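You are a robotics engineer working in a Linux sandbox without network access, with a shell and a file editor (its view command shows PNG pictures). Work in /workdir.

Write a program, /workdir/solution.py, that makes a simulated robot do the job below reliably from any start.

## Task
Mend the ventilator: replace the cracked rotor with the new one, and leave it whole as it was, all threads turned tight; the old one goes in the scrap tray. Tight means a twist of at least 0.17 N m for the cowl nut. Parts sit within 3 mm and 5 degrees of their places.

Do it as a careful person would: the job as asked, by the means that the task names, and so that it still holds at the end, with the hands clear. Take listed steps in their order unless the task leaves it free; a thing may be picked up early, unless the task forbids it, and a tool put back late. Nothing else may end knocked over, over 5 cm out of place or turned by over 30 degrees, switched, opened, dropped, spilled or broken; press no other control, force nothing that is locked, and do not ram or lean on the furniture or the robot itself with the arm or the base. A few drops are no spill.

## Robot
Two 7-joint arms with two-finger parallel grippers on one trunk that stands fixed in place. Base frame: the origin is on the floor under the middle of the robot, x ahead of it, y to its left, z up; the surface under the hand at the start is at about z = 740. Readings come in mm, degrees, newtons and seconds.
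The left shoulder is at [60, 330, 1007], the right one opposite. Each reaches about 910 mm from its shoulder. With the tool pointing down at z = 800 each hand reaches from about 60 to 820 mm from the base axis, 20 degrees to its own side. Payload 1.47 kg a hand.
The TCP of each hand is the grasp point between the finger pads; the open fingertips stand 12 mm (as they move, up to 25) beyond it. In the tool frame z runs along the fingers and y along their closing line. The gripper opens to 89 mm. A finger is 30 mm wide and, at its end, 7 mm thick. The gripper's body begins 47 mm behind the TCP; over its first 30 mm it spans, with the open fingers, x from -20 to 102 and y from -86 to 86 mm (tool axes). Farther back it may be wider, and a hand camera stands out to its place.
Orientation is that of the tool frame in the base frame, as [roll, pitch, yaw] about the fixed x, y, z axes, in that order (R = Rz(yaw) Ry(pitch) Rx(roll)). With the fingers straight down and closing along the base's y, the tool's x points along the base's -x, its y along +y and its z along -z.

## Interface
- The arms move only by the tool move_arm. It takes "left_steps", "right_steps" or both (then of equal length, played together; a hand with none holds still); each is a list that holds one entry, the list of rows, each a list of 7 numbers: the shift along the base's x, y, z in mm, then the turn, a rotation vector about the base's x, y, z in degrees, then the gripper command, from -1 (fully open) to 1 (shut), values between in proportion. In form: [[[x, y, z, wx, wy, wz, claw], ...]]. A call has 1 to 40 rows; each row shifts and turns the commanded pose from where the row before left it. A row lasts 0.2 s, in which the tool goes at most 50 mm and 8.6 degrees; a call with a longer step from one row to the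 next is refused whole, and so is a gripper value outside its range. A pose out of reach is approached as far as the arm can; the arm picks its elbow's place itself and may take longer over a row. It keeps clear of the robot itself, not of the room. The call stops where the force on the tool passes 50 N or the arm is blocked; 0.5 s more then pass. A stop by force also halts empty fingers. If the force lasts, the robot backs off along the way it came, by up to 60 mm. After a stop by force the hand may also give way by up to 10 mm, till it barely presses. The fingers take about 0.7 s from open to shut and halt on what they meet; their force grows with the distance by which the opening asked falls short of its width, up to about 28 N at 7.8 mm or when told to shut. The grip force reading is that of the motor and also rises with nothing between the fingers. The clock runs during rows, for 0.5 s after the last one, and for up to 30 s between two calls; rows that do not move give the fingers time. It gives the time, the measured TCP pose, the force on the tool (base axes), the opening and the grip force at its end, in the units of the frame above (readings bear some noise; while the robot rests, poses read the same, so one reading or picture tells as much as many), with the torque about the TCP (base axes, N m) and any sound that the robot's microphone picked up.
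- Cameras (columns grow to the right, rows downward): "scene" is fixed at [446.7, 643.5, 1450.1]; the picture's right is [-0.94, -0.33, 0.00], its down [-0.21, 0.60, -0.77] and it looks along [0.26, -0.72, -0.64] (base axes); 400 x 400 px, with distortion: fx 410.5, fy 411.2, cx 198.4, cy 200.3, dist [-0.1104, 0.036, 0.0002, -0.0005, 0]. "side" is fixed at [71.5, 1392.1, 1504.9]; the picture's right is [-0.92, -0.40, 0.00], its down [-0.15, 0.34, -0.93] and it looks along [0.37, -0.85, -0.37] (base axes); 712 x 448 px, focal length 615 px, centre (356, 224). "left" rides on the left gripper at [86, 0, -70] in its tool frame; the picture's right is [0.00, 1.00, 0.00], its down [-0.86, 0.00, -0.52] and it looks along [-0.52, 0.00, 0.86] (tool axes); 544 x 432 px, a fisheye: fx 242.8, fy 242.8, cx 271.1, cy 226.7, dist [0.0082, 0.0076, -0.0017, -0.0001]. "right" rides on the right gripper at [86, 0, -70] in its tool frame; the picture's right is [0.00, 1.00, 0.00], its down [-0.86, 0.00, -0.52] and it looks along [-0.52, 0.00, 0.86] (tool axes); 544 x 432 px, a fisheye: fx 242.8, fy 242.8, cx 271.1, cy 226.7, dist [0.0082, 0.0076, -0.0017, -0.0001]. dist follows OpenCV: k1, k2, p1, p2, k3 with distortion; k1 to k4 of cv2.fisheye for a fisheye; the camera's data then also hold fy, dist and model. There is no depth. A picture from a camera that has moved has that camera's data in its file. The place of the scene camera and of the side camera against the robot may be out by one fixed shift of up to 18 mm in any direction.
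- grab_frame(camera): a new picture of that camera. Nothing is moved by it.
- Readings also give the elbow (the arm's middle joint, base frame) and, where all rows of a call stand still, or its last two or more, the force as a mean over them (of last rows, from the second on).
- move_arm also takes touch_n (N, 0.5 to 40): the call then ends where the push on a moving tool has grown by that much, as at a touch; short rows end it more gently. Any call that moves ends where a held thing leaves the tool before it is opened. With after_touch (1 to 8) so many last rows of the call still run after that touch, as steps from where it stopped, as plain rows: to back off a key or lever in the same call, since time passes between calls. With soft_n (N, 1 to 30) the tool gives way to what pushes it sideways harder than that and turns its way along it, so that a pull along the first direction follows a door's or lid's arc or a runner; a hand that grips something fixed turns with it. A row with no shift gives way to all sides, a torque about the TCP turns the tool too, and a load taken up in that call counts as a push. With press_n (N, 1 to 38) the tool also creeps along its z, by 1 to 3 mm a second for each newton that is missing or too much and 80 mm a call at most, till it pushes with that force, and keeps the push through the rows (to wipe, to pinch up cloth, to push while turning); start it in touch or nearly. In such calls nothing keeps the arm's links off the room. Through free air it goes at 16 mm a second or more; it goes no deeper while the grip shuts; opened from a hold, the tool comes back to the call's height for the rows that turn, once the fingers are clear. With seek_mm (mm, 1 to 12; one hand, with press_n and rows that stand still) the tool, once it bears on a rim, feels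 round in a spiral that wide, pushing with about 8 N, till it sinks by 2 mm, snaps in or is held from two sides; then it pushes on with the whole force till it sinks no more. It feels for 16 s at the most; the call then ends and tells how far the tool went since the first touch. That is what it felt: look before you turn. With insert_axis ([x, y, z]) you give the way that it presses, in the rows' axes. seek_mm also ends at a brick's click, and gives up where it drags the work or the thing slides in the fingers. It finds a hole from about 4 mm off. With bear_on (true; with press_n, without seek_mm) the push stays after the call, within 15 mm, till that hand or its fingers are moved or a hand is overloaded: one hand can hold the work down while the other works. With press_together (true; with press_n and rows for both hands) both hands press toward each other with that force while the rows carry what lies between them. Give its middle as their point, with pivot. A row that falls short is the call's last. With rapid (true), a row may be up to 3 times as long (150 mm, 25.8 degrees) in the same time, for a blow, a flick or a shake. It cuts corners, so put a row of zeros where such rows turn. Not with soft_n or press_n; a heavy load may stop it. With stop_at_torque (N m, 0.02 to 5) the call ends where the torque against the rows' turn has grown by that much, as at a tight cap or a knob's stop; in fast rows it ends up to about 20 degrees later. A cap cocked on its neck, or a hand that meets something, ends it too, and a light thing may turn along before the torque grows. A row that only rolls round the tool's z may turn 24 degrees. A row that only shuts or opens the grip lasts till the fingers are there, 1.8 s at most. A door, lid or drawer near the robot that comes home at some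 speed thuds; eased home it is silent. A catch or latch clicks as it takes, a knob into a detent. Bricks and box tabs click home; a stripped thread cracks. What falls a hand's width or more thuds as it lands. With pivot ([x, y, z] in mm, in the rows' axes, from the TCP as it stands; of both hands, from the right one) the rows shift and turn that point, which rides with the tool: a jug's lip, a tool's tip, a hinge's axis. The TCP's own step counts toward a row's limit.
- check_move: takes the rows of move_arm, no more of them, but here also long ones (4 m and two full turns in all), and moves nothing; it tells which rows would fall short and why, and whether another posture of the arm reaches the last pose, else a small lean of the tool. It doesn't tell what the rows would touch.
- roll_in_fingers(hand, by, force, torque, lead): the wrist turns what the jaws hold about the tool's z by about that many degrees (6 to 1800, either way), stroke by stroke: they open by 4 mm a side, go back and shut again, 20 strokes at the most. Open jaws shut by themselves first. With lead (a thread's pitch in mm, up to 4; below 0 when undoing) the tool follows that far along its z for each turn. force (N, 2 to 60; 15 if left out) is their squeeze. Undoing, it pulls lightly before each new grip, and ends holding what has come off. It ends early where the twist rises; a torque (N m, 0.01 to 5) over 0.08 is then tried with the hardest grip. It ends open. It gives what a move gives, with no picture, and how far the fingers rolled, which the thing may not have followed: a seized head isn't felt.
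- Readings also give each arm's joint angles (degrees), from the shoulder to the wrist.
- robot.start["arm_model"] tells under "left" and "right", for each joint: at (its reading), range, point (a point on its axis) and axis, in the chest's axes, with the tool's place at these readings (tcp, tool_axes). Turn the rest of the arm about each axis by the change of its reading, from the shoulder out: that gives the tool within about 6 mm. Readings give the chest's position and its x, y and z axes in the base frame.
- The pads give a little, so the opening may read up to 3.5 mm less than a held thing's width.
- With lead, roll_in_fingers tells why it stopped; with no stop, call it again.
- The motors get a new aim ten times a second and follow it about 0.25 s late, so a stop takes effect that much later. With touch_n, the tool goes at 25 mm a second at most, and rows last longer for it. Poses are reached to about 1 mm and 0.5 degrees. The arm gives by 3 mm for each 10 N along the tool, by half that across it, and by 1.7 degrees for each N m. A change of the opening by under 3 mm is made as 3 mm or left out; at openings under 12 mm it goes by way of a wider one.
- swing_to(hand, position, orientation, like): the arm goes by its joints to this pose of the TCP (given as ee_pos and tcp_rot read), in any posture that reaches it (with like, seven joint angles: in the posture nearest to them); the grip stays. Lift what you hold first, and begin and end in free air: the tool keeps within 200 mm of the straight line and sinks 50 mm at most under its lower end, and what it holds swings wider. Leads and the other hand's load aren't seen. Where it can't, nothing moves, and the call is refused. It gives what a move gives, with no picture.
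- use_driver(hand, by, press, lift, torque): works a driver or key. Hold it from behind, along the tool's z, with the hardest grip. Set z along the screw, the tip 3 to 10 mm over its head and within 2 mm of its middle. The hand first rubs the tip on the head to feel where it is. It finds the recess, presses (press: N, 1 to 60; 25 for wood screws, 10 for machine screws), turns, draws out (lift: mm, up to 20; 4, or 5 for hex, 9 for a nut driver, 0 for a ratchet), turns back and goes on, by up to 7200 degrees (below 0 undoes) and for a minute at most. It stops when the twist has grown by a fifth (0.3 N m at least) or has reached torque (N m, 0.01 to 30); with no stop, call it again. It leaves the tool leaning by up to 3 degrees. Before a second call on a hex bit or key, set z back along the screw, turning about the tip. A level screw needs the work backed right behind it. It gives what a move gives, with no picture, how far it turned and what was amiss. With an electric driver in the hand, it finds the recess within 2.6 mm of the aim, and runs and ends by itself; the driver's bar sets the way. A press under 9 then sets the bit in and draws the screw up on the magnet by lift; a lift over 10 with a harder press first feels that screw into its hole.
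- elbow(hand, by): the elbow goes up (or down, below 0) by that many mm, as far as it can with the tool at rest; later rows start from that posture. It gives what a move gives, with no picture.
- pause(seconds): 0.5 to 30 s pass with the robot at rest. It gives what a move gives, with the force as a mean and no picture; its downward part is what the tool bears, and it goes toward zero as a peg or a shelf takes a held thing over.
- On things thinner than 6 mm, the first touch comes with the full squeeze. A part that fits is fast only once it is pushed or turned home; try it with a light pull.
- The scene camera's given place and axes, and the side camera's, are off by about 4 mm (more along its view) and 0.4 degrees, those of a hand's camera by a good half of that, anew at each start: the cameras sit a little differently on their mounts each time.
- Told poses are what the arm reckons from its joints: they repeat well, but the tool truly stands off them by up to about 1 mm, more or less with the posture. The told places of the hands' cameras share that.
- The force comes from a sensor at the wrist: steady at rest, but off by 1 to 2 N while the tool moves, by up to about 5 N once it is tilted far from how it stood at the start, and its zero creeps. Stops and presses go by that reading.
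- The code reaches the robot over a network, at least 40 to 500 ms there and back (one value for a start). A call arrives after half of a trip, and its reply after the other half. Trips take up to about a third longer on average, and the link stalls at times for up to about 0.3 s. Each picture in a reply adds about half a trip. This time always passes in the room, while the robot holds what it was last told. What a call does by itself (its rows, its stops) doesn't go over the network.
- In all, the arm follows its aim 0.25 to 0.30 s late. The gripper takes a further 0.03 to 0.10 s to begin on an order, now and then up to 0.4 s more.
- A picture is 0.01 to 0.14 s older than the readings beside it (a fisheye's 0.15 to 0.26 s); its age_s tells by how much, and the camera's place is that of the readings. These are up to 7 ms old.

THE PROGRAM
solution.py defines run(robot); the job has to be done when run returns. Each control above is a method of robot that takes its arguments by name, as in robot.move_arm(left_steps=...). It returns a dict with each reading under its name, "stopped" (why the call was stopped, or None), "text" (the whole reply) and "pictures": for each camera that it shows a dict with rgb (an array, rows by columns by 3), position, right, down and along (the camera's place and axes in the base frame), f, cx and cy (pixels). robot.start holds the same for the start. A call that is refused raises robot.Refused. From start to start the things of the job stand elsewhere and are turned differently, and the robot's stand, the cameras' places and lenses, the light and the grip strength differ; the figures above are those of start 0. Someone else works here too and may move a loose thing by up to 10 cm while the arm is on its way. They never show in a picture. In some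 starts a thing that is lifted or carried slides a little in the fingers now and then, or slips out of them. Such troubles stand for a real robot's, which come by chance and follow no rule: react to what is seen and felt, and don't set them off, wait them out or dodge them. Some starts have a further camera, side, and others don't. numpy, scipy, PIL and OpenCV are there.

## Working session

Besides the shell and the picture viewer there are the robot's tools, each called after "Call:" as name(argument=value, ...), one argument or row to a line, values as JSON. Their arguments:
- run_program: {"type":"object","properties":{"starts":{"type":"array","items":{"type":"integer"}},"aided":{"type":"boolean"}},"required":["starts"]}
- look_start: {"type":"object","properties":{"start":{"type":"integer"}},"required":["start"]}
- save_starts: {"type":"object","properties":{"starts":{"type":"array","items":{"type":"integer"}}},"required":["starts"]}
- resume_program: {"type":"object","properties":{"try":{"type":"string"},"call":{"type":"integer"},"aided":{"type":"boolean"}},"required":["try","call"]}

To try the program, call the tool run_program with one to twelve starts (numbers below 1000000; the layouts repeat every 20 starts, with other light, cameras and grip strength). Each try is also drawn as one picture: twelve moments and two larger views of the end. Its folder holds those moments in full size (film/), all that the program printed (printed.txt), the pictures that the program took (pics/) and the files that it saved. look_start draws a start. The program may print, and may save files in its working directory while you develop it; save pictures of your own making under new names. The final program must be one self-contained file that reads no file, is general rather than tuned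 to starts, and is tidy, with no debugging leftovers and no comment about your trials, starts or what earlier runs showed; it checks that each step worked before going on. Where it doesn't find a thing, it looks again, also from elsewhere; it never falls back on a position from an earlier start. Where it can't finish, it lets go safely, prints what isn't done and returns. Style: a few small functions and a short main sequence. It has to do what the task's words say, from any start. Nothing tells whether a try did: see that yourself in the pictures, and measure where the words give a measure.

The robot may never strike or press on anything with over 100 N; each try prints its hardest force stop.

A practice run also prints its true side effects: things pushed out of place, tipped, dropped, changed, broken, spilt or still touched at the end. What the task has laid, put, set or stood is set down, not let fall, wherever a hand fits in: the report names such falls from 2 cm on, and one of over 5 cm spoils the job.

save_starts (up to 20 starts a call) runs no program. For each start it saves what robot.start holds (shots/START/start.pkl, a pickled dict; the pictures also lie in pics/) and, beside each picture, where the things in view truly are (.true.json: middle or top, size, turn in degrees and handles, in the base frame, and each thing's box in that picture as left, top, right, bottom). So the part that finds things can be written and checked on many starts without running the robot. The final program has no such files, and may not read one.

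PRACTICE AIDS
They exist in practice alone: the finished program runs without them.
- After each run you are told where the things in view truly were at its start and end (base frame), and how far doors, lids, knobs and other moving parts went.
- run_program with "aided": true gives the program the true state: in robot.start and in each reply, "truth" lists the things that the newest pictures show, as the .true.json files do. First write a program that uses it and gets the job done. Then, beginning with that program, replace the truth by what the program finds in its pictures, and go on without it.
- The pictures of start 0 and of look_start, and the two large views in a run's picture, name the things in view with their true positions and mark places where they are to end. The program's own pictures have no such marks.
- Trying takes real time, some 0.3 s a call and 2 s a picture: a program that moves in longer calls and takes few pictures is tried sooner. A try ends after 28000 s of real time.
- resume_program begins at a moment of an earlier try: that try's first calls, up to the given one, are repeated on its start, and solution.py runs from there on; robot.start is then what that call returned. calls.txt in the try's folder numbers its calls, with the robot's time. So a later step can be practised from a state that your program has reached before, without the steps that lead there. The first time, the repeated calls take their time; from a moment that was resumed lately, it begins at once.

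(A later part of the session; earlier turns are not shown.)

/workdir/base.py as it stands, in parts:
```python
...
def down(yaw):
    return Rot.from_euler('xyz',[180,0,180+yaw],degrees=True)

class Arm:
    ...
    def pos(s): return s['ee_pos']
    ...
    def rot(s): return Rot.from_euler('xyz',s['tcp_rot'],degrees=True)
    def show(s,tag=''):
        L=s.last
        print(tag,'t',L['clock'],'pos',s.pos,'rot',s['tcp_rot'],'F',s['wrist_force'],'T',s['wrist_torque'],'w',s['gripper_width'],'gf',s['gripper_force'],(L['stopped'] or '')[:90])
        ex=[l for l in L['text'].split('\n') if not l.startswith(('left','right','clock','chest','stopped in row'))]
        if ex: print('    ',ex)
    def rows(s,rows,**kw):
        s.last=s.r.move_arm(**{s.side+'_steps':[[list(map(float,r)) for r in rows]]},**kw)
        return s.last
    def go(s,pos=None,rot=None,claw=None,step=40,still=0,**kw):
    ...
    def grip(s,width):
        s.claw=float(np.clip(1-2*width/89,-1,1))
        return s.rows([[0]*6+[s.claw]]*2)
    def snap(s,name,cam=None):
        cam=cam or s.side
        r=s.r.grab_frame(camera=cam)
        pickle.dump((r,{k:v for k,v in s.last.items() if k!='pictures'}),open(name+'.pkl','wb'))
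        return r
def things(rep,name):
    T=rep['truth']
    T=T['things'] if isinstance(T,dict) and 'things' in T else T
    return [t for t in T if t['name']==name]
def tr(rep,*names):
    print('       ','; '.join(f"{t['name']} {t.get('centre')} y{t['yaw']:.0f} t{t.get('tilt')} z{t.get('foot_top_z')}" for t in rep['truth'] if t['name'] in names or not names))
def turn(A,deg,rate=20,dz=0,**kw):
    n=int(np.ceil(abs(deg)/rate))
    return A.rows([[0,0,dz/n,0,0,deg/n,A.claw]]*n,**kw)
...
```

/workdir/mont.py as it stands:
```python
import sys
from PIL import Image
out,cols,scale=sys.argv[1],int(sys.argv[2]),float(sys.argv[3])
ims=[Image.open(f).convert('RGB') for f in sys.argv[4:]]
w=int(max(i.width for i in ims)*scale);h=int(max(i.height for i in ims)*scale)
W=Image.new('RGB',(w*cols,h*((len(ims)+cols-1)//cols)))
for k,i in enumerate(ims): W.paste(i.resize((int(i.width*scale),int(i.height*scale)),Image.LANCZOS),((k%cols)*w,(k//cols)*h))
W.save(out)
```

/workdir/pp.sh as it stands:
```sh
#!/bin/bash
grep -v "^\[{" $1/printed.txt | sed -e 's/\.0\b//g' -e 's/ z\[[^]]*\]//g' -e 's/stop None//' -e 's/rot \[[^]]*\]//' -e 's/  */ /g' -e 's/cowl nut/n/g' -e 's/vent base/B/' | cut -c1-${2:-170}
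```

Call:
resume_program(
  try="005_start0",
  call=147,
  aided=true,
)

```text
start 0: the program ran to its end; ended at 341 s after 34 calls; force stops 0; side effects: rv cracked is still touched; rv screen is still touched; picture: runs/009_start0/film.png
truly, at the start (base frame, mm): vent base middle [623.0, 43.0, 771.0], turned -109.0 degrees; fly screen middle [623.0, 43.0, 768.0], turned -109.0 degrees; vent cowl middle [623.0, 43.0, 795.0], turned -109.0 degrees; rotor middle [576.0, -215.0, 751.0], turned 24.0 degrees; cowl nut middle [644.0, 104.0, 803.0], turned -109.0 degrees; cowl nut middle [602.0, -18.0, 803.0], turned -109.0 degrees; scrap top [745.0, -210.0, 744.0], turned -90.0 degrees; scrap tray middle [745.0, -210.0, 757.0], turned -90.0 degrees; vent leaflet middle [894.0, 150.0, 873.0], turned -96.0 degrees
truly, at the end (base frame, mm): vent base middle [624.0, 43.0, 775.0], turned -101.0 degrees; fly screen middle [625.0, 44.0, 773.0], turned -100.0 degrees; vent cowl middle [621.0, 329.0, 759.0], turned -101.0 degrees; rotor middle [576.0, -215.0, 751.0], turned 24.0 degrees; cowl nut middle [481.0, 201.0, 747.0], turned -167.0 degrees; cowl nut middle [540.0, 201.0, 747.0], turned -164.0 degrees; cracked rotor middle [624.0, 44.0, 781.0], turned -101.0 degrees; scrap top [745.0, -210.0, 744.0], turned -90.0 degrees; scrap tray middle [745.0, -210.0, 757.0], turned -90.0 degrees; vent leaflet middle [894.0, 150.0, 873.0], turned -96.0 degrees
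f 27.7 
      R [610.9  26.1 810.8] [ 1.5 -1.1  8. ]
        vent base [624.0, 43.0, 773.0] y-101 t1 z[740.0, 806.0]; cracked rotor [624.0, 44.0, 778.0] y-101 t1 z[766.0, 791.0]
pull t 330.9 pos [624.4  43.7 805.2] rot [179.9   0.2  53.4] F [ 0.7  0.1 -6.2] T [0.09 0.01 0.  ] w 23.2 gf 27.7 
      R [610.9  26.1 810.8] [ 1.6 -1.2  8.2]
        vent base [624.0, 43.0, 773.0] y-101 t1 z[740.0, 806.0]; cracked rotor [624.0, 44.0, 778.0] y-101 t1 z[766.0, 791.0]
pull t 332.3 pos [624.2  44.  805.9] rot [179.9   0.1  53.4] F [  0.9   0.2 -10. ] T [ 0.11 -0.01  0.  ] w 23.2 gf 27.4 
      R [611.   26.4 811.3] [ 1.3 -1.2  8.9]
        vent base [624.0, 43.0, 774.0] y-101 t1 z[739.0, 808.0]; cracked rotor [624.0, 44.0, 779.0] y-101 t1 z[766.0, 792.0]
pull t 333.7 pos [624.9  43.5 806.5] rot [179.9   0.1  53.4] F [  0.7   1.2 -10.4] T [ 0.12 -0.04 -0.02] w 23.2 gf 27.9 
      R [611.3  25.9 811.7] [ 1.4 -1.9  9.3]
        vent base [624.0, 43.0, 774.0] y-101 t2 z[739.0, 809.0]; cracked rotor [624.0, 44.0, 780.0] y-101 t2 z[767.0, 793.0]
pull t 335.2 pos [624.8  43.7 806.9] rot [179.9   0.1  53.4] F [  0.7   0.8 -10.9] T [ 0.09 -0.05 -0.01] w 23.2 gf 28.4 
      R [611.1  26.1 811.9] [ 1.6 -1.8  9.7]
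        vent base [624.0, 43.0, 775.0] y-101 t2 z[739.0, 810.0]; cracked rotor [624.0, 44.0, 780.0] y-101 t2 z[767.0, 793.0]
pull t 336.6 pos [624.9  43.8 807. ] rot [179.9   0.2  53.4] F [  0.6   0.8 -10.7] T [ 0.08 -0.02 -0.02] w 23.2 gf 27.8 
      R [611.2  26.1 812. ] [ 1.6 -1.6  9.8]
        vent base [624.0, 43.0, 775.0] y-101 t2 z[739.0, 810.0]; cracked rotor [624.0, 44.0, 780.0] y-101 t2 z[767.0, 794.0]
pull t 338.0 pos [624.4  44.1 807.3] rot [179.9   0.1  53.4] F [  0.7   0.5 -11.1] T [ 0.09 -0.03 -0.01] w 23.2 gf 28.2 
      R [611.1  26.3 812.2] [ 1.5 -1.5 10.2]
        vent base [624.0, 43.0, 775.0] y-101 t2 z[739.0, 811.0]; cracked rotor [624.0, 44.0, 781.0] y-101 t2 z[767.0, 794.0]
pull t 339.4 pos [624.7  43.7 807.6] rot [180.    0.1  53.4] F [  0.6   1.1 -11.4] T [ 0.09 -0.03 -0.02] w 23.2 gf 27.8 
      R [611.4  26.  812.4] [ 1.7 -1.9 10.5]
        vent base [624.0, 43.0, 775.0] y-101 t2 z[739.0, 812.0]; cracked rotor [624.0, 44.0, 781.0] y-101 t2 z[767.0, 794.0]
pull t 340.8 pos [624.6  44.  807.8] rot [179.9   0.2  53.4] F [  0.5   0.8 -11.5] T [ 0.05 -0.04 -0.01] w 23.2 gf 27.9 
      R [611.3  26.2 812.6] [ 1.6 -1.7 10.6]
        vent base [624.0, 43.0, 775.0] y-101 t3 z[739.0, 812.0]; cracked rotor [624.0, 44.0, 781.0] y-101 t3 z[767.0, 795.0]
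```

```bash
cd /workdir && ./pp.sh runs/009_start0 | head -45; tail -2 runs/009_start0/calls.txt; python3 mont.py my/m.png 3 0.9 $(ls runs/009_start0/pics/*.png | tail -6)
```

```text
pre t 293.3 pos [576.6 -21.7 909.4] F [ 2.3 -1. 0.9] T [0.05 0.24 0.36] w 88.8 gf 0 
pre t 296.1 pos [611.1 25.5 829.3] F [ 2.1 -1.1 1.4] T [0. 0.27 0.34] w 88.8 gf 0 
touch t 302 pos [611.4 25.8 810. ] F [ 2.2 -0.9 2.3] T [-0.05 0.25 0.32] w 88.8 gf 0.1 stopped in row 24 (right hand): the force on the tool changed by as much as was ask
[611.77 26.48 809.88]
press t 303.5 pos [611.4 25.8 809.8] F [ 2.1 -0.5 3.9] T [-0.06 0.21 0.29] w 88.8 gf 0.1 
 B [624, 42, 771] y-101 t0; fly screen [624, 43, 768] y-100 t0; cracked rotor [624, 43, 777] y-101 t0
press t 304.9 pos [611.4 25.8 809.8] F [ 1.8 -0.9 5.4] T [-0.06 0.21 0.28] w 88.8 gf 0.4 
 B [624, 42, 771] y-101 t0; fly screen [624, 43, 768] y-100 t0; cracked rotor [624, 43, 777] y-101 t0
press t 306.4 pos [611.4 25.8 809.7] F [ 1.9 -1.3 6.9] T [-0.07 0.24 0.31] w 88.8 gf 0.7 
 B [624, 42, 771] y-101 t0; fly screen [624, 43, 768] y-100 t0; cracked rotor [624, 43, 777] y-101 t0
over t 310.7 pos [624.4 43. 831.7] F [ 0.1 0. -0.2] T [ 0.01 0.03 -0.01] w 31.5 gf 0 
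in t 315.2 pos [624. 43. 803.1] F [0.1 0. 0.2] T [ 0. 0.03 -0.02] w 31.5 gf 0.1 
grip t 316.6 pos [624.4 43.2 803.6] F [ 1. -0.3 0.2] T [ 0. 0.03 -0.01] w 23.2 gf 28.3 
pull t 318.8 pos [624.4 43.2 803.6] F [ 0.7 -0.2 0.2] T [ 0. 0.02 -0.01] w 23.2 gf 27.5 
 R [611.3 25.8 809.7] [ 2. -1. 6.4]
 B [624, 42, 771] y-101 t0; cracked rotor [624, 43, 777] y-101 t0
pull t 320.9 pos [624.4 43.2 803.6] F [ 0.9 -0.2 -0.1] T [ 0. 0.01 -0.01] w 23.2 gf 27.8 
 R [611.3 25.8 809.7] [ 1.9 -0.9 6.4]
 B [624, 42, 771] y-101 t0; cracked rotor [624, 43, 777] y-101 t0
pull t 322.4 pos [624.3 43.3 803.6] F [ 0.9 -0.1 -2.7] T [ 0. 0.01 -0.01] w 23.2 gf 27.9 
 R [611.2 25.9 809.7] [ 1.9 -1. 6.8]
 B [624, 42, 771] y-101 t0; cracked rotor [624, 44, 777] y-101 t0
pull t 323.8 pos [624.3 43.3 803.6] F [ 0.3 0.1 -3.1] T [ 0.01 0.02 -0.01] w 23.2 gf 28.2 
 R [611.2 26. 809.7] [ 1.7 -1.2 6.8]
 B [624, 42, 771] y-101 t0; cracked rotor [624, 44, 777] y-101 t0
pull t 325.2 pos [624.5 43.4 803.8] F [ 0.5 0.1 -5.2] T [ 0.06 0.02 -0.01] w 23.2 gf 28.3 
 R [611.1 26.1 809.9] [ 1.5 -1. 7. ]
 B [623, 43, 772] y-101 t0; cracked rotor [624, 44, 777] y-101 t0
pull t 326.6 pos [624.4 43.5 804. ] F [ 0.6 0. -5.7] T [0.09 0. 0. ] w 23.2 gf 27.5 
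 R [611.1 26.2 810. ] [ 1.5 -0.7 7.1]
 B [624, 43, 772] y-101 t0; cracked rotor [624, 44, 777] y-101 t0
pull t 328 pos [624.4 43.7 805. ] F [ 0.6 0. -6.6] T [ 0.13 -0.03 0. ] w 23.2 gf 28.1 
 R [610.8 26.2 810.7] [ 1.5 -1. 8. ]
 B [624, 43, 773] y-101 t1; cracked rotor [624, 44, 778] y-101 t1
pull t 329.5 pos [624.4 43.7 805.1] F [ 0.7 0.2 -6.4] T [ 0.1 0. -0.01] w 23.2 gf 27.7 
 R [610.9 26.1 810.8] [ 1.5 -1.1 8. ]
 B [624, 43, 773] y-101 t1; cracked rotor [624, 44, 778] y-101 t1
pull t 330.9 pos [624.4 43.7 805.2] F [ 0.7 0.1 -6.2] T [0.09 0.01 0. ] w 23.2 gf 27.7 
 R [610.9 26.1 810.8] [ 1.6 -1.2 8.2]
 B [624, 43, 773] y-101 t1; cracked rotor [624, 44, 778] y-101 t1
pull t 332.3 pos [624.2 44. 805.9] F [ 0.9 0.2 -10. ] T [ 0.11 -0.01 0. ] w 23.2 gf 27.4 
 R [611. 26.4 811.3] [ 1.3 -1.2 8.9]
 B [624, 43, 774] y-101 t1; cracked rotor [624, 44, 779] y-101 t1
pull t 333.7 pos [624.9 43.5 806.5] F [ 0.7 1.2 -10.4] T [ 0.12 -0.04 -0.02] w 23.2 gf 27.9 
 R [611.3 25.9 811.7] [ 1.4 -1.9 9.3]
180 340.8 s move_arm
181 341.1 s grab_frame
```

View /workdir/my/m.png

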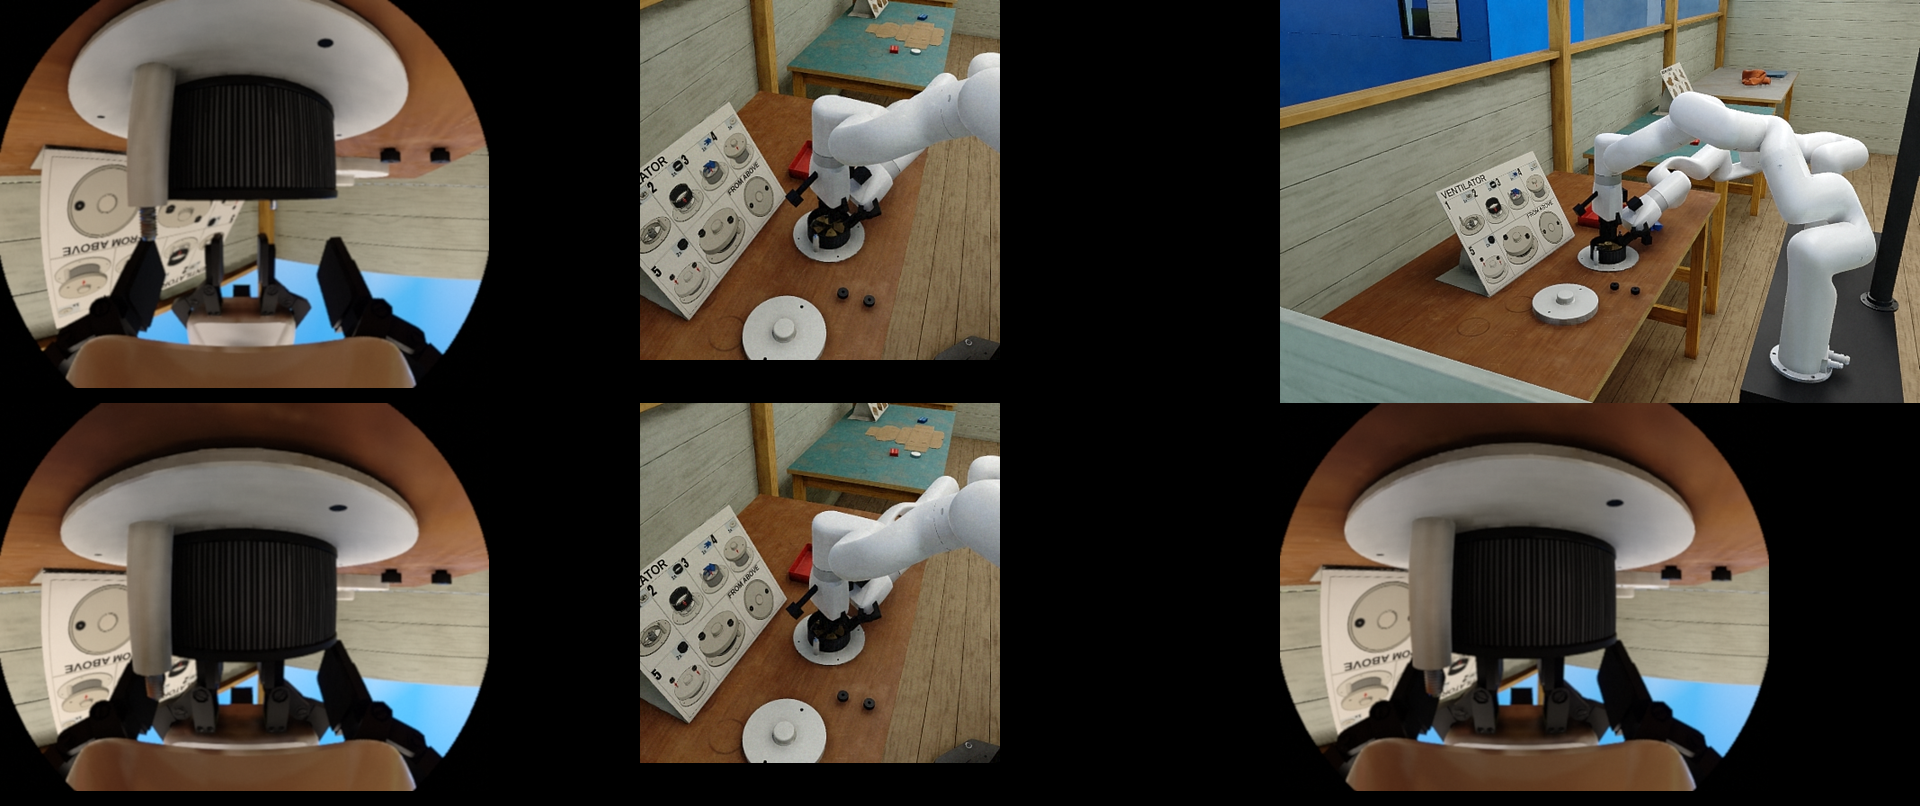

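```bash
cd /workdir && sed -n 160,166p runs/009_start0/calls.txt; cat base.py > solution.py; cat >> solution.py <<'EOF'
def run(robot):
    L=Arm(robot,'left'); R=Arm(robot,'right'); R.claw=-1
    for k in range(4):
        L.last=R.rows([[0,0,-1,0,0,0,-1]]*4+[[0,0,0,0,0,0,-1]]*2); R.show('press'); print(R['tcp_rot'],L['wrist_force'])
    tr(R.last,'cracked rotor','vent base','fly screen')
    for k in range(12):
        R.last=L.rows([[0,0,1,0,0,0,1]]+[[0,0,0,0,0,0,1]]*2); L.show('pull'); print('      R',R.pos,R['wrist_force'],end=''); tr(L.last,'cracked rotor','vent base')
    R.snap('e')
EOF
```

```text
160 311.3 s grab_frame
161 315.2 s move_arm
162 316.6 s move_arm
163 316.9 s grab_frame
164 317.2 s grab_frame
165 318.8 s move_arm
166 320.9 s move_arm
```

Call:
resume_program(
  try="009_start0",
  call=162,
  aided=true,
)

```text
start 0: the program ran to its end; ended at 342 s after 17 calls; force stops 0; side effects: rv cracked is still touched; rv screen is still touched; picture: runs/010_start0/film.png
truly, at the start (base frame, mm): vent base middle [623.0, 43.0, 771.0], turned -109.0 degrees; fly screen middle [623.0, 43.0, 768.0], turned -109.0 degrees; vent cowl middle [623.0, 43.0, 795.0], turned -109.0 degrees; rotor middle [576.0, -215.0, 751.0], turned 24.0 degrees; cowl nut middle [644.0, 104.0, 803.0], turned -109.0 degrees; cowl nut middle [602.0, -18.0, 803.0], turned -109.0 degrees; scrap top [745.0, -210.0, 744.0], turned -90.0 degrees; scrap tray middle [745.0, -210.0, 757.0], turned -90.0 degrees; vent leaflet middle [894.0, 150.0, 873.0], turned -96.0 degrees
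truly, at the end (base frame, mm): vent base middle [622.0, 45.0, 771.0], turned -100.0 degrees; fly screen middle [622.0, 46.0, 768.0], turned -100.0 degrees; vent cowl middle [621.0, 329.0, 759.0], turned -101.0 degrees; rotor middle [576.0, -215.0, 751.0], turned 24.0 degrees; cowl nut middle [481.0, 201.0, 747.0], turned -167.0 degrees; cowl nut middle [540.0, 201.0, 747.0], turned -164.0 degrees; cracked rotor middle [622.0, 46.0, 777.0], turned -100.0 degrees; scrap top [745.0, -210.0, 744.0], turned -90.0 degrees; scrap tray middle [745.0, -210.0, 757.0], turned -90.0 degrees; vent leaflet middle [894.0, 150.0, 873.0], turned -96.0 degrees
2 gf 27.6 
      R [611.2  26.2 809.1] [-1.1 -5.  25.8]        vent base [624.0, 43.0, 771.0] y-101 t0 z[740.0, 803.0]; cracked rotor [624.0, 44.0, 777.0] y-101 t0 z[765.0, 789.0]
pull t 331.7 pos [624.3  43.8 803.6] rot [179.9   0.2  53.5] F [ 5.3 -0.8 -5.5] T [-0.05 -0.14  0.01] w 23.2 gf 27.8 
      R [611.2  26.3 809.1] [-1.  -4.7 25.6]        vent base [624.0, 43.0, 771.0] y-101 t0 z[740.0, 803.0]; cracked rotor [624.0, 44.0, 777.0] y-101 t0 z[765.0, 789.0]
pull t 333.1 pos [624.1  43.9 803.9] rot [179.9   0.2  53.5] F [ 5.9 -0.9 -6.8] T [-0.06 -0.16  0.02] w 23.2 gf 27.5 
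      R [611.1  26.3 809. ] [-0.8 -4.5 25.6]        vent base [623.0, 43.0, 771.0] y-101 t0 z[740.0, 803.0]; cracked rotor [624.0, 44.0, 777.0] y-101 t0 z[765.0, 789.0]
pull t 334.5 pos [623.8  44.4 803.9] rot [179.9   0.2  53.5] F [ 6.1 -0.8 -8.1] T [-0.09 -0.16  0.04] w 23.2 gf 27.9 
      R [610.8  26.8 809. ] [-0.8 -3.7 25.4]        vent base [623.0, 44.0, 771.0] y-101 t0 z[740.0, 803.0]; cracked rotor [623.0, 45.0, 777.0] y-101 t0 z[765.0, 789.0]
pull t 336.0 pos [623.8  44.4 803.9] rot [179.9   0.2  53.5] F [ 6.1 -0.9 -8.1] T [-0.06 -0.16  0.04] w 23.2 gf 28.2 
      R [610.8  26.8 809. ] [-0.7 -3.7 25.4]        vent base [623.0, 44.0, 771.0] y-101 t0 z[740.0, 803.0]; cracked rotor [623.0, 45.0, 777.0] y-101 t0 z[765.0, 789.0]
pull t 337.4 pos [623.1  45.1 803.7] rot [-179.9    0.3   53.6] F [  5.5  -1.  -10.4] T [-0.06 -0.19  0.07] w 23.2 gf 27.9 
      R [610.2  27.5 809.1] [-1.2 -2.6 25.3]        vent base [622.0, 44.0, 771.0] y-100 t0 z[740.0, 803.0]; cracked rotor [623.0, 45.0, 777.0] y-100 t0 z[765.0, 789.0]
pull t 338.8 pos [623.   45.3 803.8] rot [-179.9    0.3   53.6] F [  6.2  -1.1 -11.7] T [-0.05 -0.16  0.07] w 23.2 gf 27.7 
      R [610.1  27.7 809. ] [-1.2 -2.4 25.3]        vent base [622.0, 45.0, 771.0] y-100 t0 z[740.0, 803.0]; cracked rotor [622.0, 46.0, 777.0] y-100 t0 z[765.0, 789.0]
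pull t 340.1 pos [622.9  45.4 803.8] rot [-179.8    0.2   53.6] F [  6.   -0.6 -12.9] T [-0.02 -0.18  0.05] w 23.2 gf 28.1 
      R [610.   27.8 809. ] [-1.3 -2.2 25.3]        vent base [622.0, 45.0, 771.0] y-100 t0 z[740.0, 803.0]; cracked rotor [622.0, 46.0, 777.0] y-100 t0 z[765.0, 789.0]
pull t 341.5 pos [622.8  45.7 803.6] rot [-179.7    0.2   53.6] F [  6.3  -0.4 -14.1] T [-0.05 -0.16  0.07] w 23.2 gf 27.7 
      R [609.7  28.2 809. ] [-1.5 -2.  25.2]        vent base [622.0, 45.0, 771.0] y-100 t0 z[740.0, 803.0]; cracked rotor [622.0, 46.0, 777.0] y-100 t0 z[765.0, 789.0]
```

```bash
cd /workdir && ./pp.sh runs/010_start0 | head -22
```

```text
press t 318.6 pos [611.3 25.8 809.4] F [ 1.1 -2.4 12. ] T [-0.08 0.22 0.29] w 89.2 gf 0.4 
[ 180. 62.6 -126.4] [ 1.7 -0.4 0.3]
press t 320.6 pos [611.3 25.7 809.2] F [ 0.2 -3.8 16.9] T [-0.06 0.22 0.28] w 89.2 gf 0.2 
[-180. 62.8 -126.4] [ 2. -0.4 0.1]
press t 322.6 pos [611.3 25.7 809.2] F [-0.3 -4.7 20.7] T [-0.06 0.24 0.27] w 89.2 gf 0.5 
[ 180. 63. -126.4] [ 2.5 -0.3 0.2]
press t 324.6 pos [611.2 25.7 809.1] F [-1. -5.9 25.7] T [-0.04 0.27 0.26] w 89.2 gf 0.4 
[-179.9 63.3 -126.3] [ 2.6 -0.4 0.1]
 B [624, 42, 771] y-101 t0; fly screen [624, 43, 768] y-100 t0; cracked rotor [624, 43, 777] y-101 t0
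pull t 326 pos [624.5 43.3 803.6] F [ 3.3 -0.8 0.1] T [ 0.01 -0.03 -0.01] w 23.2 gf 27.7 
 R [611.3 25.7 809.1] [-1.2 -5.8 25.9] B [624, 42, 771] y-101 t0; cracked rotor [624, 43, 777] y-101 t0
pull t 327.4 pos [624.5 43.3 803.6] F [ 4.3 -1.1 -1.4] T [-0.01 -0.05 -0.01] w 23.2 gf 27.6 
 R [611.3 25.8 809.1] [-1.2 -5.8 26. ] B [624, 42, 771] y-101 t0; cracked rotor [624, 43, 777] y-101 t0
pull t 328.9 pos [624.5 43.4 803.6] F [ 5.1 -1.4 -3. ] T [-0.02 -0.09 0. ] w 23.2 gf 28.7 
 R [611.3 25.8 809.1] [-1.1 -5.8 25.8] B [624, 42, 771] y-101 t0; cracked rotor [624, 43, 777] y-101 t0
pull t 330.3 pos [624.4 43.7 803.6] F [ 5.5 -1.4 -4.3] T [-0.05 -0.11 0.02] w 23.2 gf 27.6 
 R [611.2 26.2 809.1] [-1.1 -5. 25.8] B [624, 43, 771] y-101 t0; cracked rotor [624, 44, 777] y-101 t0
pull t 331.7 pos [624.3 43.8 803.6] F [ 5.3 -0.8 -5.5] T [-0.05 -0.14 0.01] w 23.2 gf 27.8 
 R [611.2 26.3 809.1] [-1. -4.7 25.6] B [624, 43, 771] y-101 t0; cracked rotor [624, 44, 777] y-101 t0
pull t 333.1 pos [624.1 43.9 803.9] F [ 5.9 -0.9 -6.8] T [-0.06 -0.16 0.02] w 23.2 gf 27.5 
 R [611.1 26.3 809. ] [-0.8 -4.5 25.6] B [623, 43, 771] y-101 t0; cracked rotor [624, 44, 777] y-101 t0
pull t 334.5 pos [623.8 44.4 803.9] F [ 6.1 -0.8 -8.1] T [-0.09 -0.16 0.04] w 23.2 gf 27.9 
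```

```bash
cd /workdir && cat >> base.py <<'EOF'
MODEL=None
def fk(model,q):
    M=np.eye(3); t=np.zeros(3); P=[];A=[]
    for qi,q0,p,a in zip(q,model['at'],model['point'],model['axis']):
        p=np.array(p);a=np.array(a);P.append(M@p+t);A.append(M@a)
        S=Rot.from_rotvec(a*np.radians(qi-q0)).as_matrix()
        t=t+M@(p-S@p); M=M@S
    tcp=M@np.array(model['tcp'])+t
    P=np.array(P);A=np.array(A)
    return tcp,M,np.vstack([np.cross(A,tcp-P).T/1000,A.T])
KP=np.array([1500,1500,1000,1000,1000,800,800.])
def give(model,A,F):
    J=fk(model,A['joint angles'])[2]
    d=J@((J[:3].T@F)/KP)
    z=A.rot.apply([0,0,1])
    return np.r_[d[:3]*1000+0.15*np.array(F)+0.15*z*(z@F),np.degrees(d[3:])]
EOF
python3 -c "
import pickle
print('MODEL=',pickle.load(open('shots/0/start.pkl','rb'))['arm_model'])" >> base.py
cat base.py > solution.py; cat >> solution.py <<'EOF'
def run(robot):
    L=Arm(robot,'left'); R=Arm(robot,'right'); R.claw=-1
    print('arm_model' in robot.start)
    d=give(MODEL['right'],R,np.array([0,0,-1.])); print(d)
    for k in range(4):
        L.last=R.rows([[*d,-1]]*6+[[0,0,0,0,0,0,-1]]*2); R.show('press'); print(R['tcp_rot'],L['wrist_force'])
    tr(R.last,'cracked rotor','vent base','fly screen')
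    d=give(MODEL['left'],L,np.array([0,0,1.])); print(d)
    for k in range(14):
        R.last=L.rows([[*d,1]]*2+[[0,0,0,0,0,0,1]]*2); L.show('pull'); print('      R',R.pos,R['wrist_force'],end=''); tr(L.last,'cracked rotor','vent base')
        if L.pos[2]>815: break
    R.snap('e')
EOF
```

```text
(no output)
```

Call:
resume_program(
  try="009_start0",
  call=162,
  aided=true,
)

```text
start 0: the program ran to its end; ended at 342 s after 14 calls; force stops 0; side effects: rv cracked is still touched; rv screen is still touched; picture: runs/011_start0/film.png
truly, at the start (base frame, mm): vent base middle [623.0, 43.0, 771.0], turned -109.0 degrees; fly screen middle [623.0, 43.0, 768.0], turned -109.0 degrees; vent cowl middle [623.0, 43.0, 795.0], turned -109.0 degrees; rotor middle [576.0, -215.0, 751.0], turned 24.0 degrees; cowl nut middle [644.0, 104.0, 803.0], turned -109.0 degrees; cowl nut middle [602.0, -18.0, 803.0], turned -109.0 degrees; scrap top [745.0, -210.0, 744.0], turned -90.0 degrees; scrap tray middle [745.0, -210.0, 757.0], turned -90.0 degrees; vent leaflet middle [894.0, 150.0, 873.0], turned -96.0 degrees
truly, at the end (base frame, mm): vent base middle [627.0, 41.0, 771.0], turned -101.0 degrees; fly screen middle [626.0, 42.0, 768.0], turned -101.0 degrees; vent cowl middle [621.0, 329.0, 759.0], turned -101.0 degrees; rotor middle [576.0, -215.0, 751.0], turned 24.0 degrees; cowl nut middle [481.0, 201.0, 747.0], turned -167.0 degrees; cowl nut middle [540.0, 201.0, 747.0], turned -164.0 degrees; cracked rotor middle [627.0, 42.0, 788.0], turned -101.0 degrees; scrap tray middle [745.0, -210.0, 757.0], turned -90.0 degrees; vent leaflet middle [894.0, 150.0, 873.0], turned -96.0 degrees
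27.5 
      R [611.4  25.9 809.2] [ 1.4 -0.7 23.7]        vent base [624.0, 42.0, 771.0] y-101 t0 z[740.0, 803.0]; cracked rotor [624.0, 43.0, 777.0] y-101 t0 z[765.0, 789.0]
pull t 329.4 pos [624.6  43.3 803.6] rot [179.9   0.3  53.4] F [-1.9  1.5 -3.8] T [ 0.01  0.   -0.02] w 23.2 gf 27.9 
      R [611.4  25.9 809.2] [ 1.4 -0.9 23.6]        vent base [624.0, 42.0, 771.0] y-101 t0 z[740.0, 803.0]; cracked rotor [624.0, 43.0, 777.0] y-101 t0 z[765.0, 789.0]
pull t 331.1 pos [624.6  43.3 803.6] rot [179.9   0.3  53.4] F [-1.9  1.5 -9.1] T [ 0.01 -0.01 -0.02] w 23.2 gf 27.6 
      R [611.4  25.9 809.2] [ 1.4 -0.8 23.7]        vent base [624.0, 42.0, 771.0] y-101 t0 z[740.0, 803.0]; cracked rotor [624.0, 43.0, 777.0] y-101 t0 z[765.0, 789.0]
pull t 332.6 pos [624.6  43.3 803.6] rot [180.    0.3  53.4] F [ -1.8   1.3 -12.4] T [-0.01 -0.01 -0.02] w 23.2 gf 27.6 
      R [611.5  25.9 809.2] [ 1.1 -0.8 23.7]        vent base [624.0, 42.0, 771.0] y-101 t0 z[740.0, 803.0]; cracked rotor [624.0, 43.0, 777.0] y-101 t0 z[765.0, 789.0]
pull t 334.2 pos [624.8  43.3 803.6] rot [179.7   0.3  53.4] F [ -2.4   1.1 -14.5] T [ 0.02  0.1  -0.04] w 23.2 gf 27.6 
      R [611.7  25.8 809.2] [ 1.6 -0.6 23.7]        vent base [624.0, 42.0, 771.0] y-101 t0 z[740.0, 803.0]; cracked rotor [624.0, 43.0, 777.0] y-101 t0 z[765.0, 789.0]
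pull t 336.0 pos [624.9  43.3 803.6] rot [179.7   0.3  53.4] F [ -2.3   0.3 -16.1] T [ 0.02  0.11 -0.04] w 23.2 gf 27.6 
      R [611.8  25.8 809.2] [ 1.9 -0.7 23.9]        vent base [624.0, 42.0, 771.0] y-101 t0 z[740.0, 803.0]; cracked rotor [624.0, 43.0, 777.0] y-101 t0 z[766.0, 789.0]
pull t 337.6 pos [625.1  43.3 803.7] rot [179.7   0.3  53.4] F [ -2.   -0.6 -17.7] T [-0.02  0.08 -0.05] w 23.2 gf 27.6 
      R [611.7  25.6 809.2] [ 2.2 -0.4 23.7]        vent base [624.0, 42.0, 771.0] y-101 t0 z[740.0, 803.0]; cracked rotor [625.0, 43.0, 777.0] y-101 t0 z[765.0, 789.0]
pull t 340.0 pos [627.3  41.9 813.5] rot [179.2   0.2  53.4] F [ 0.2  0.  -0.3] T [ 0.01  0.06 -0.01] w 23.2 gf 27.9 
     ['heard: pop']
      R [613.   24.8 809.2] [ 3.9 -0.7 23.5]        vent base [627.0, 41.0, 771.0] y-101 t0 z[740.0, 803.0]; cracked rotor [627.0, 42.0, 787.0] y-101 t1 z[775.0, 799.0]
pull t 341.6 pos [627.7  41.5 815.4] rot [179.2   0.2  53.4] F [0.  0.1 0. ] T [-0.02  0.02 -0.01] w 23.2 gf 27.4 
      R [613.   24.8 809.2] [ 3.6 -0.6 23.5]        vent base [627.0, 41.0, 771.0] y-101 t0 z[740.0, 803.0]; cracked rotor [627.0, 42.0, 788.0] y-101 t1 z[776.0, 800.0]
```

```bash
cd /workdir && ./pp.sh runs/011_start0 | head -22
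```

```text
True
[-0.01 -0.06 -0.63 -0.03 0.03 -0.01]
press t 319 pos [611.4 25.9 809.5] F [ 1.7 -0.2 10. ] T [0.03 0.3 0.26] w 88.8 gf 0.3 
[-179.8 62.2 -126.3] [ 1.5 -0.6 0.3]
press t 321.4 pos [611.5 26. 809.3] F [ 1.6 -1.2 15.1] T [-0.01 0.26 0.38] w 89.2 gf 0.3 
[-179.9 62.1 -126.6] [ 2. -0.6 0.1]
press t 323.8 pos [611.4 25.9 809.3] F [ 2. 0.5 18.4] T [0.02 0.18 0.2 ] w 89.2 gf 0.3 
[ 180. 62.3 -126.5] [ 2.1 -0.7 0.1]
press t 326.2 pos [611.4 25.9 809.2] F [ 1.3 -0.7 23.7] T [0.01 0.18 0.19] w 89.2 gf 0.4 
[ 180. 62.5 -126.5] [ 2.4 -0.6 0.1]
 B [624, 42, 771] y-101 t0; fly screen [624, 43, 768] y-101 t0; cracked rotor [624, 43, 777] y-101 t0
[ 0.23 -0.1 0.72 -0.02 -0.04 -0. ]
pull t 327.8 pos [624.5 43.3 803.6] F [ 3.1 -0.8 -1.5] T [-0.02 -0.03 -0.01] w 23.2 gf 27.5 
 R [611.4 25.9 809.2] [ 1.4 -0.7 23.7] B [624, 42, 771] y-101 t0; cracked rotor [624, 43, 777] y-101 t0
pull t 329.4 pos [624.6 43.3 803.6] F [-1.9 1.5 -3.8] T [ 0.01 0. -0.02] w 23.2 gf 27.9 
 R [611.4 25.9 809.2] [ 1.4 -0.9 23.6] B [624, 42, 771] y-101 t0; cracked rotor [624, 43, 777] y-101 t0
pull t 331.1 pos [624.6 43.3 803.6] F [-1.9 1.5 -9.1] T [ 0.01 -0.01 -0.02] w 23.2 gf 27.6 
 R [611.4 25.9 809.2] [ 1.4 -0.8 23.7] B [624, 42, 771] y-101 t0; cracked rotor [624, 43, 777] y-101 t0
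pull t 332.6 pos [624.6 43.3 803.6] F [ -1.8 1.3 -12.4] T [-0.01 -0.01 -0.02] w 23.2 gf 27.6 
 R [611.5 25.9 809.2] [ 1.1 -0.8 23.7] B [624, 42, 771] y-101 t0; cracked rotor [624, 43, 777] y-101 t0
pull t 334.2 pos [624.8 43.3 803.6] F [ -2.4 1.1 -14.5] T [ 0.02 0.1 -0.04] w 23.2 gf 27.6 
 R [611.7 25.8 809.2] [ 1.6 -0.6 23.7] B [624, 42, 771] y-101 t0; cracked rotor [624, 43, 777] y-101 t0
```

```bash
cd /workdir && tail -3 runs/011_start0/calls.txt; cat base.py > solution.py; cat >> solution.py <<'EOF'
def run(robot):
    L=Arm(robot,'left'); R=Arm(robot,'right'); R.claw=-1
    d=give(MODEL['right'],R,np.array([0,0,-1.]))
    L.rows([[0,0,2,0,0,0,1]]*16); L.show('up'); tr(L.last,'cracked rotor','vent base')
    R.rows([[*-d,-1]]*28); R.go(R.pos+[0,0,20]); R.go(R.pos+[-60,-80,40]); R.go([450,-300,900],down(0))
    L.go([500,-80,845]); turn(L,-233); L.go([500,-80,790],down(0)); L.go([500,-80,760],step=1,touch_n=2); L.show('down'); L.grip(40); L.go(L.pos+[0,0,80],claw=-1)
    c=[627,41]
    L.go([c[0],c[1],850]); r=L.snap('d'); tr(r); c=things(r,'vent base')[0]['centre']
    L.go([c[0]+86,c[1],830]); L.snap('e')
    L.go([c[0]+40,c[1],825]); L.snap('f')
    L.go([500,300,950])
    R.go([576,-215,830],claw=1-2*36/89); R.snap('g'); R.go([576,-215,778],step=5,touch_n=3); R.grip(0); R.grip(36); turn(R,-90); R.grip(0); R.show('grip')
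    R.go(R.pos+[0,0,80]); turn(R,90); R.snap('h'); R.go([c[0],c[1],850]); R.go([c[0],c[1],825],step=5); R.show(); tr(R.snap('i'),'rotor','vent base')
    R.go([c[0],c[1],800],step=1,touch_n=2); R.show('touch');  tr(R.last,'rotor','vent base')
    d=give(MODEL['right'],R,np.array([0,0,-1.]))
    for k in range(10):
        R.rows([[*d,1]]*3+[[0,0,0,0,0,0,1]]*2); R.show('push');  tr(R.last,'rotor','vent base')
EOF
```

```text
174 340.0 s move_arm
175 341.6 s move_arm
176 341.8 s grab_frame
```

Call:
resume_program(
  try="011_start0",
  call=174,
  aided=true,
)

```text
start 0: the program ran to its end; ended at 422 s after 42 calls; force stops 0; side effects: rv rotor is still touched; picture: runs/012_start0/film.png
truly, at the start (base frame, mm): vent base middle [623.0, 43.0, 771.0], turned -109.0 degrees; fly screen middle [623.0, 43.0, 768.0], turned -109.0 degrees; vent cowl middle [623.0, 43.0, 795.0], turned -109.0 degrees; rotor middle [576.0, -215.0, 751.0], turned 24.0 degrees; cowl nut middle [644.0, 104.0, 803.0], turned -109.0 degrees; cowl nut middle [602.0, -18.0, 803.0], turned -109.0 degrees; scrap top [745.0, -210.0, 744.0], turned -90.0 degrees; scrap tray middle [745.0, -210.0, 757.0], turned -90.0 degrees; vent leaflet middle [894.0, 150.0, 873.0], turned -96.0 degrees
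truly, at the end (base frame, mm): vent base middle [627.0, 41.0, 771.0], turned -101.0 degrees; fly screen middle [625.0, 42.0, 769.0], turned -101.0 degrees; vent cowl middle [621.0, 329.0, 759.0], turned -101.0 degrees; rotor middle [625.0, 26.0, 799.0], turned 115.0 degrees; cowl nut middle [481.0, 201.0, 747.0], turned -167.0 degrees; cowl nut middle [540.0, 201.0, 747.0], turned -164.0 degrees; cracked rotor middle [499.0, -80.0, 751.0], turned 26.0 degrees; scrap top [745.0, -210.0, 744.0], turned -90.0 degrees; scrap tray middle [745.0, -210.0, 757.0], turned -90.0 degrees; vent leaflet middle [894.0, 150.0, 873.0], turned -96.0 degrees
anged by as much as was asked; the
        vent base [627.0, 41.0, 771.0] y-101 t0 z[740.0, 803.0]; rotor [626.0, 26.0, 802.0] y114 t0 z[790.0, 814.0]
push t 405.9 pos [626.4  26.8 828.2] rot [179.4   0.3 178.9] F [0.4 0.6 3.4] T [-0.23  0.14 -0.01] w 23.2 gf 28.0 
        vent base [627.0, 41.0, 771.0] y-101 t0 z[740.0, 803.0]; rotor [626.0, 26.0, 802.0] y114 t0 z[790.0, 813.0]
push t 407.7 pos [626.4  26.9 828. ] rot [179.7   0.2 178.9] F [1.4 1.3 5.1] T [-0.25 -0.03  0.01] w 23.2 gf 28.3 
        vent base [627.0, 41.0, 771.0] y-101 t0 z[740.0, 803.0]; rotor [626.0, 26.0, 801.0] y114 t0 z[790.0, 813.0]
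push t 409.5 pos [626.4  26.8 827.9] rot [179.7   0.1 178.9] F [0.6 1.5 8.3] T [-0.29  0.04 -0.02] w 23.2 gf 27.2 
        vent base [627.0, 41.0, 771.0] y-101 t0 z[740.0, 803.0]; rotor [626.0, 26.0, 801.0] y114 t0 z[790.0, 813.0]
push t 411.3 pos [626.1  27.  828. ] rot [179.8   0.2 178.8] F [ 0.4  1.4 10.3] T [-0.37  0.05 -0.03] w 23.2 gf 27.3 
        vent base [627.0, 41.0, 771.0] y-101 t0 z[740.0, 803.0]; rotor [626.0, 26.0, 801.0] y114 t1 z[789.0, 813.0]
push t 413.2 pos [625.7  26.7 826.9] rot [-180.     0.3  179.3] F [ 1.8  2.1 10.9] T [-0.38  0.04  0.  ] w 23.2 gf 27.5 
        vent base [627.0, 41.0, 771.0] y-101 t0 z[740.0, 803.0]; rotor [626.0, 26.0, 800.0] y114 t2 z[787.0, 814.0]
push t 415.0 pos [625.6  27.  825.6] rot [-180.     0.3  179.3] F [ 1.8  2.  11.7] T [-0.41  0.05  0.01] w 23.2 gf 27.5 
        vent base [627.0, 41.0, 771.0] y-101 t0 z[740.0, 803.0]; rotor [626.0, 26.0, 800.0] y114 t4 z[785.0, 814.0]
push t 416.9 pos [625.4  26.8 825.1] rot [-180.     0.3  179.3] F [ 1.3  2.6 13.4] T [-0.48  0.04  0.  ] w 23.7 gf 28.2 
        vent base [627.0, 41.0, 771.0] y-101 t0 z[740.0, 803.0]; rotor [625.0, 26.0, 799.0] y115 t4 z[784.0, 815.0]
push t 418.6 pos [625.3  26.8 825.2] rot [-179.9    0.4  179.3] F [ 1.1  2.3 16.6] T [-0.55  0.08  0.  ] w 23.7 gf 27.8 
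        vent base [627.0, 41.0, 771.0] y-101 t0 z[740.0, 803.0]; rotor [625.0, 26.0, 799.0] y115 t5 z[783.0, 815.0]
push t 420.4 pos [625.3  27.1 824.7] rot [-179.3    0.2  179.4] F [ 3.   2.8 19.1] T [-0.67  0.03  0.02] w 23.7 gf 27.8 
        vent base [627.0, 41.0, 771.0] y-101 t0 z[740.0, 803.0]; rotor [625.0, 26.0, 799.0] y115 t5 z[782.0, 815.0]
push t 422.2 pos [625.2  27.1 824.7] rot [-179.2    0.3  179.3] F [ 2.9  2.6 21.9] T [-0.78  0.05  0.02] w 23.7 gf 28.0 
        vent base [627.0, 41.0, 771.0] y-101 t0 z[740.0, 803.0]; rotor [625.0, 26.0, 799.0] y115 t6 z[782.0, 815.0]
```

```bash
cd /workdir && ./pp.sh runs/012_start0 | head -16;  python3 mont.py my/m.png 3 1 $(ls runs/012_start0/pics/*.png | tail -6)
```

```text
up t 344 pos [627.4 41.9 846.6] F [ 0.2 0.2 -0.2] T [-0.04 0.05 -0.02] w 23.2 gf 27.6 
 B [627, 41, 771] y-101 t0; cracked rotor [627, 42, 820] y-101 t1
down t 367.1 pos [499.2 -80.2 778.6] F [0.2 0. 0.5] T [-0.02 0.03 -0.01] w 23.2 gf 27.6 stopped in row 14 (left hand): the force on the tool changed by as much as was ask
 B [627, 41, 771] y-101 t0; fly screen [625, 42, 768] y-101 t0; vent cowl [621, 329, 759] y-101 t0; rotor [576, -215, 751] y24 t0; n [481, 201, 747] y-167 t0; n [540, 201
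grip t 391.1 pos [ 575.6 -214.3 778.6] F [ 0.6 1. -0.3] T [-0.15 0.07 -0.01] w 23.2 gf 27.9 
 t 398.1 pos [624.7 24.9 846.6] F [ 0.6 0.6 -0.5] T [-0.11 0.07 -0.02] w 23.2 gf 28.2 
 B [627, 41, 771] y-101 t0; rotor [624, 24, 820] y115 t0
touch t 404.1 pos [626.3 26.7 828.3] F [0.5 0.7 0.2] T [-0.11 0.08 -0.02] w 23.2 gf 28 stopped in row 25 (right hand): the force on the tool changed by as much as was ask
 B [627, 41, 771] y-101 t0; rotor [626, 26, 802] y114 t0
push t 405.9 pos [626.4 26.8 828.2] F [0.4 0.6 3.4] T [-0.23 0.14 -0.01] w 23.2 gf 28 
 B [627, 41, 771] y-101 t0; rotor [626, 26, 802] y114 t0
push t 407.7 pos [626.4 26.9 828. ] F [1.4 1.3 5.1] T [-0.25 -0.03 0.01] w 23.2 gf 28.3 
 B [627, 41, 771] y-101 t0; rotor [626, 26, 801] y114 t0
push t 409.5 pos [626.4 26.8 827.9] F [0.6 1.5 8.3] T [-0.29 0.04 -0.02] w 23.2 gf 27.2 
 B [627, 41, 771] y-101 t0; rotor [626, 26, 801] y114 t0
push t 411.3 pos [626.1 27. 828. ] F [ 0.4 1.4 10.3] T [-0.37 0.05 -0.03] w 23.2 gf 27.3 
```

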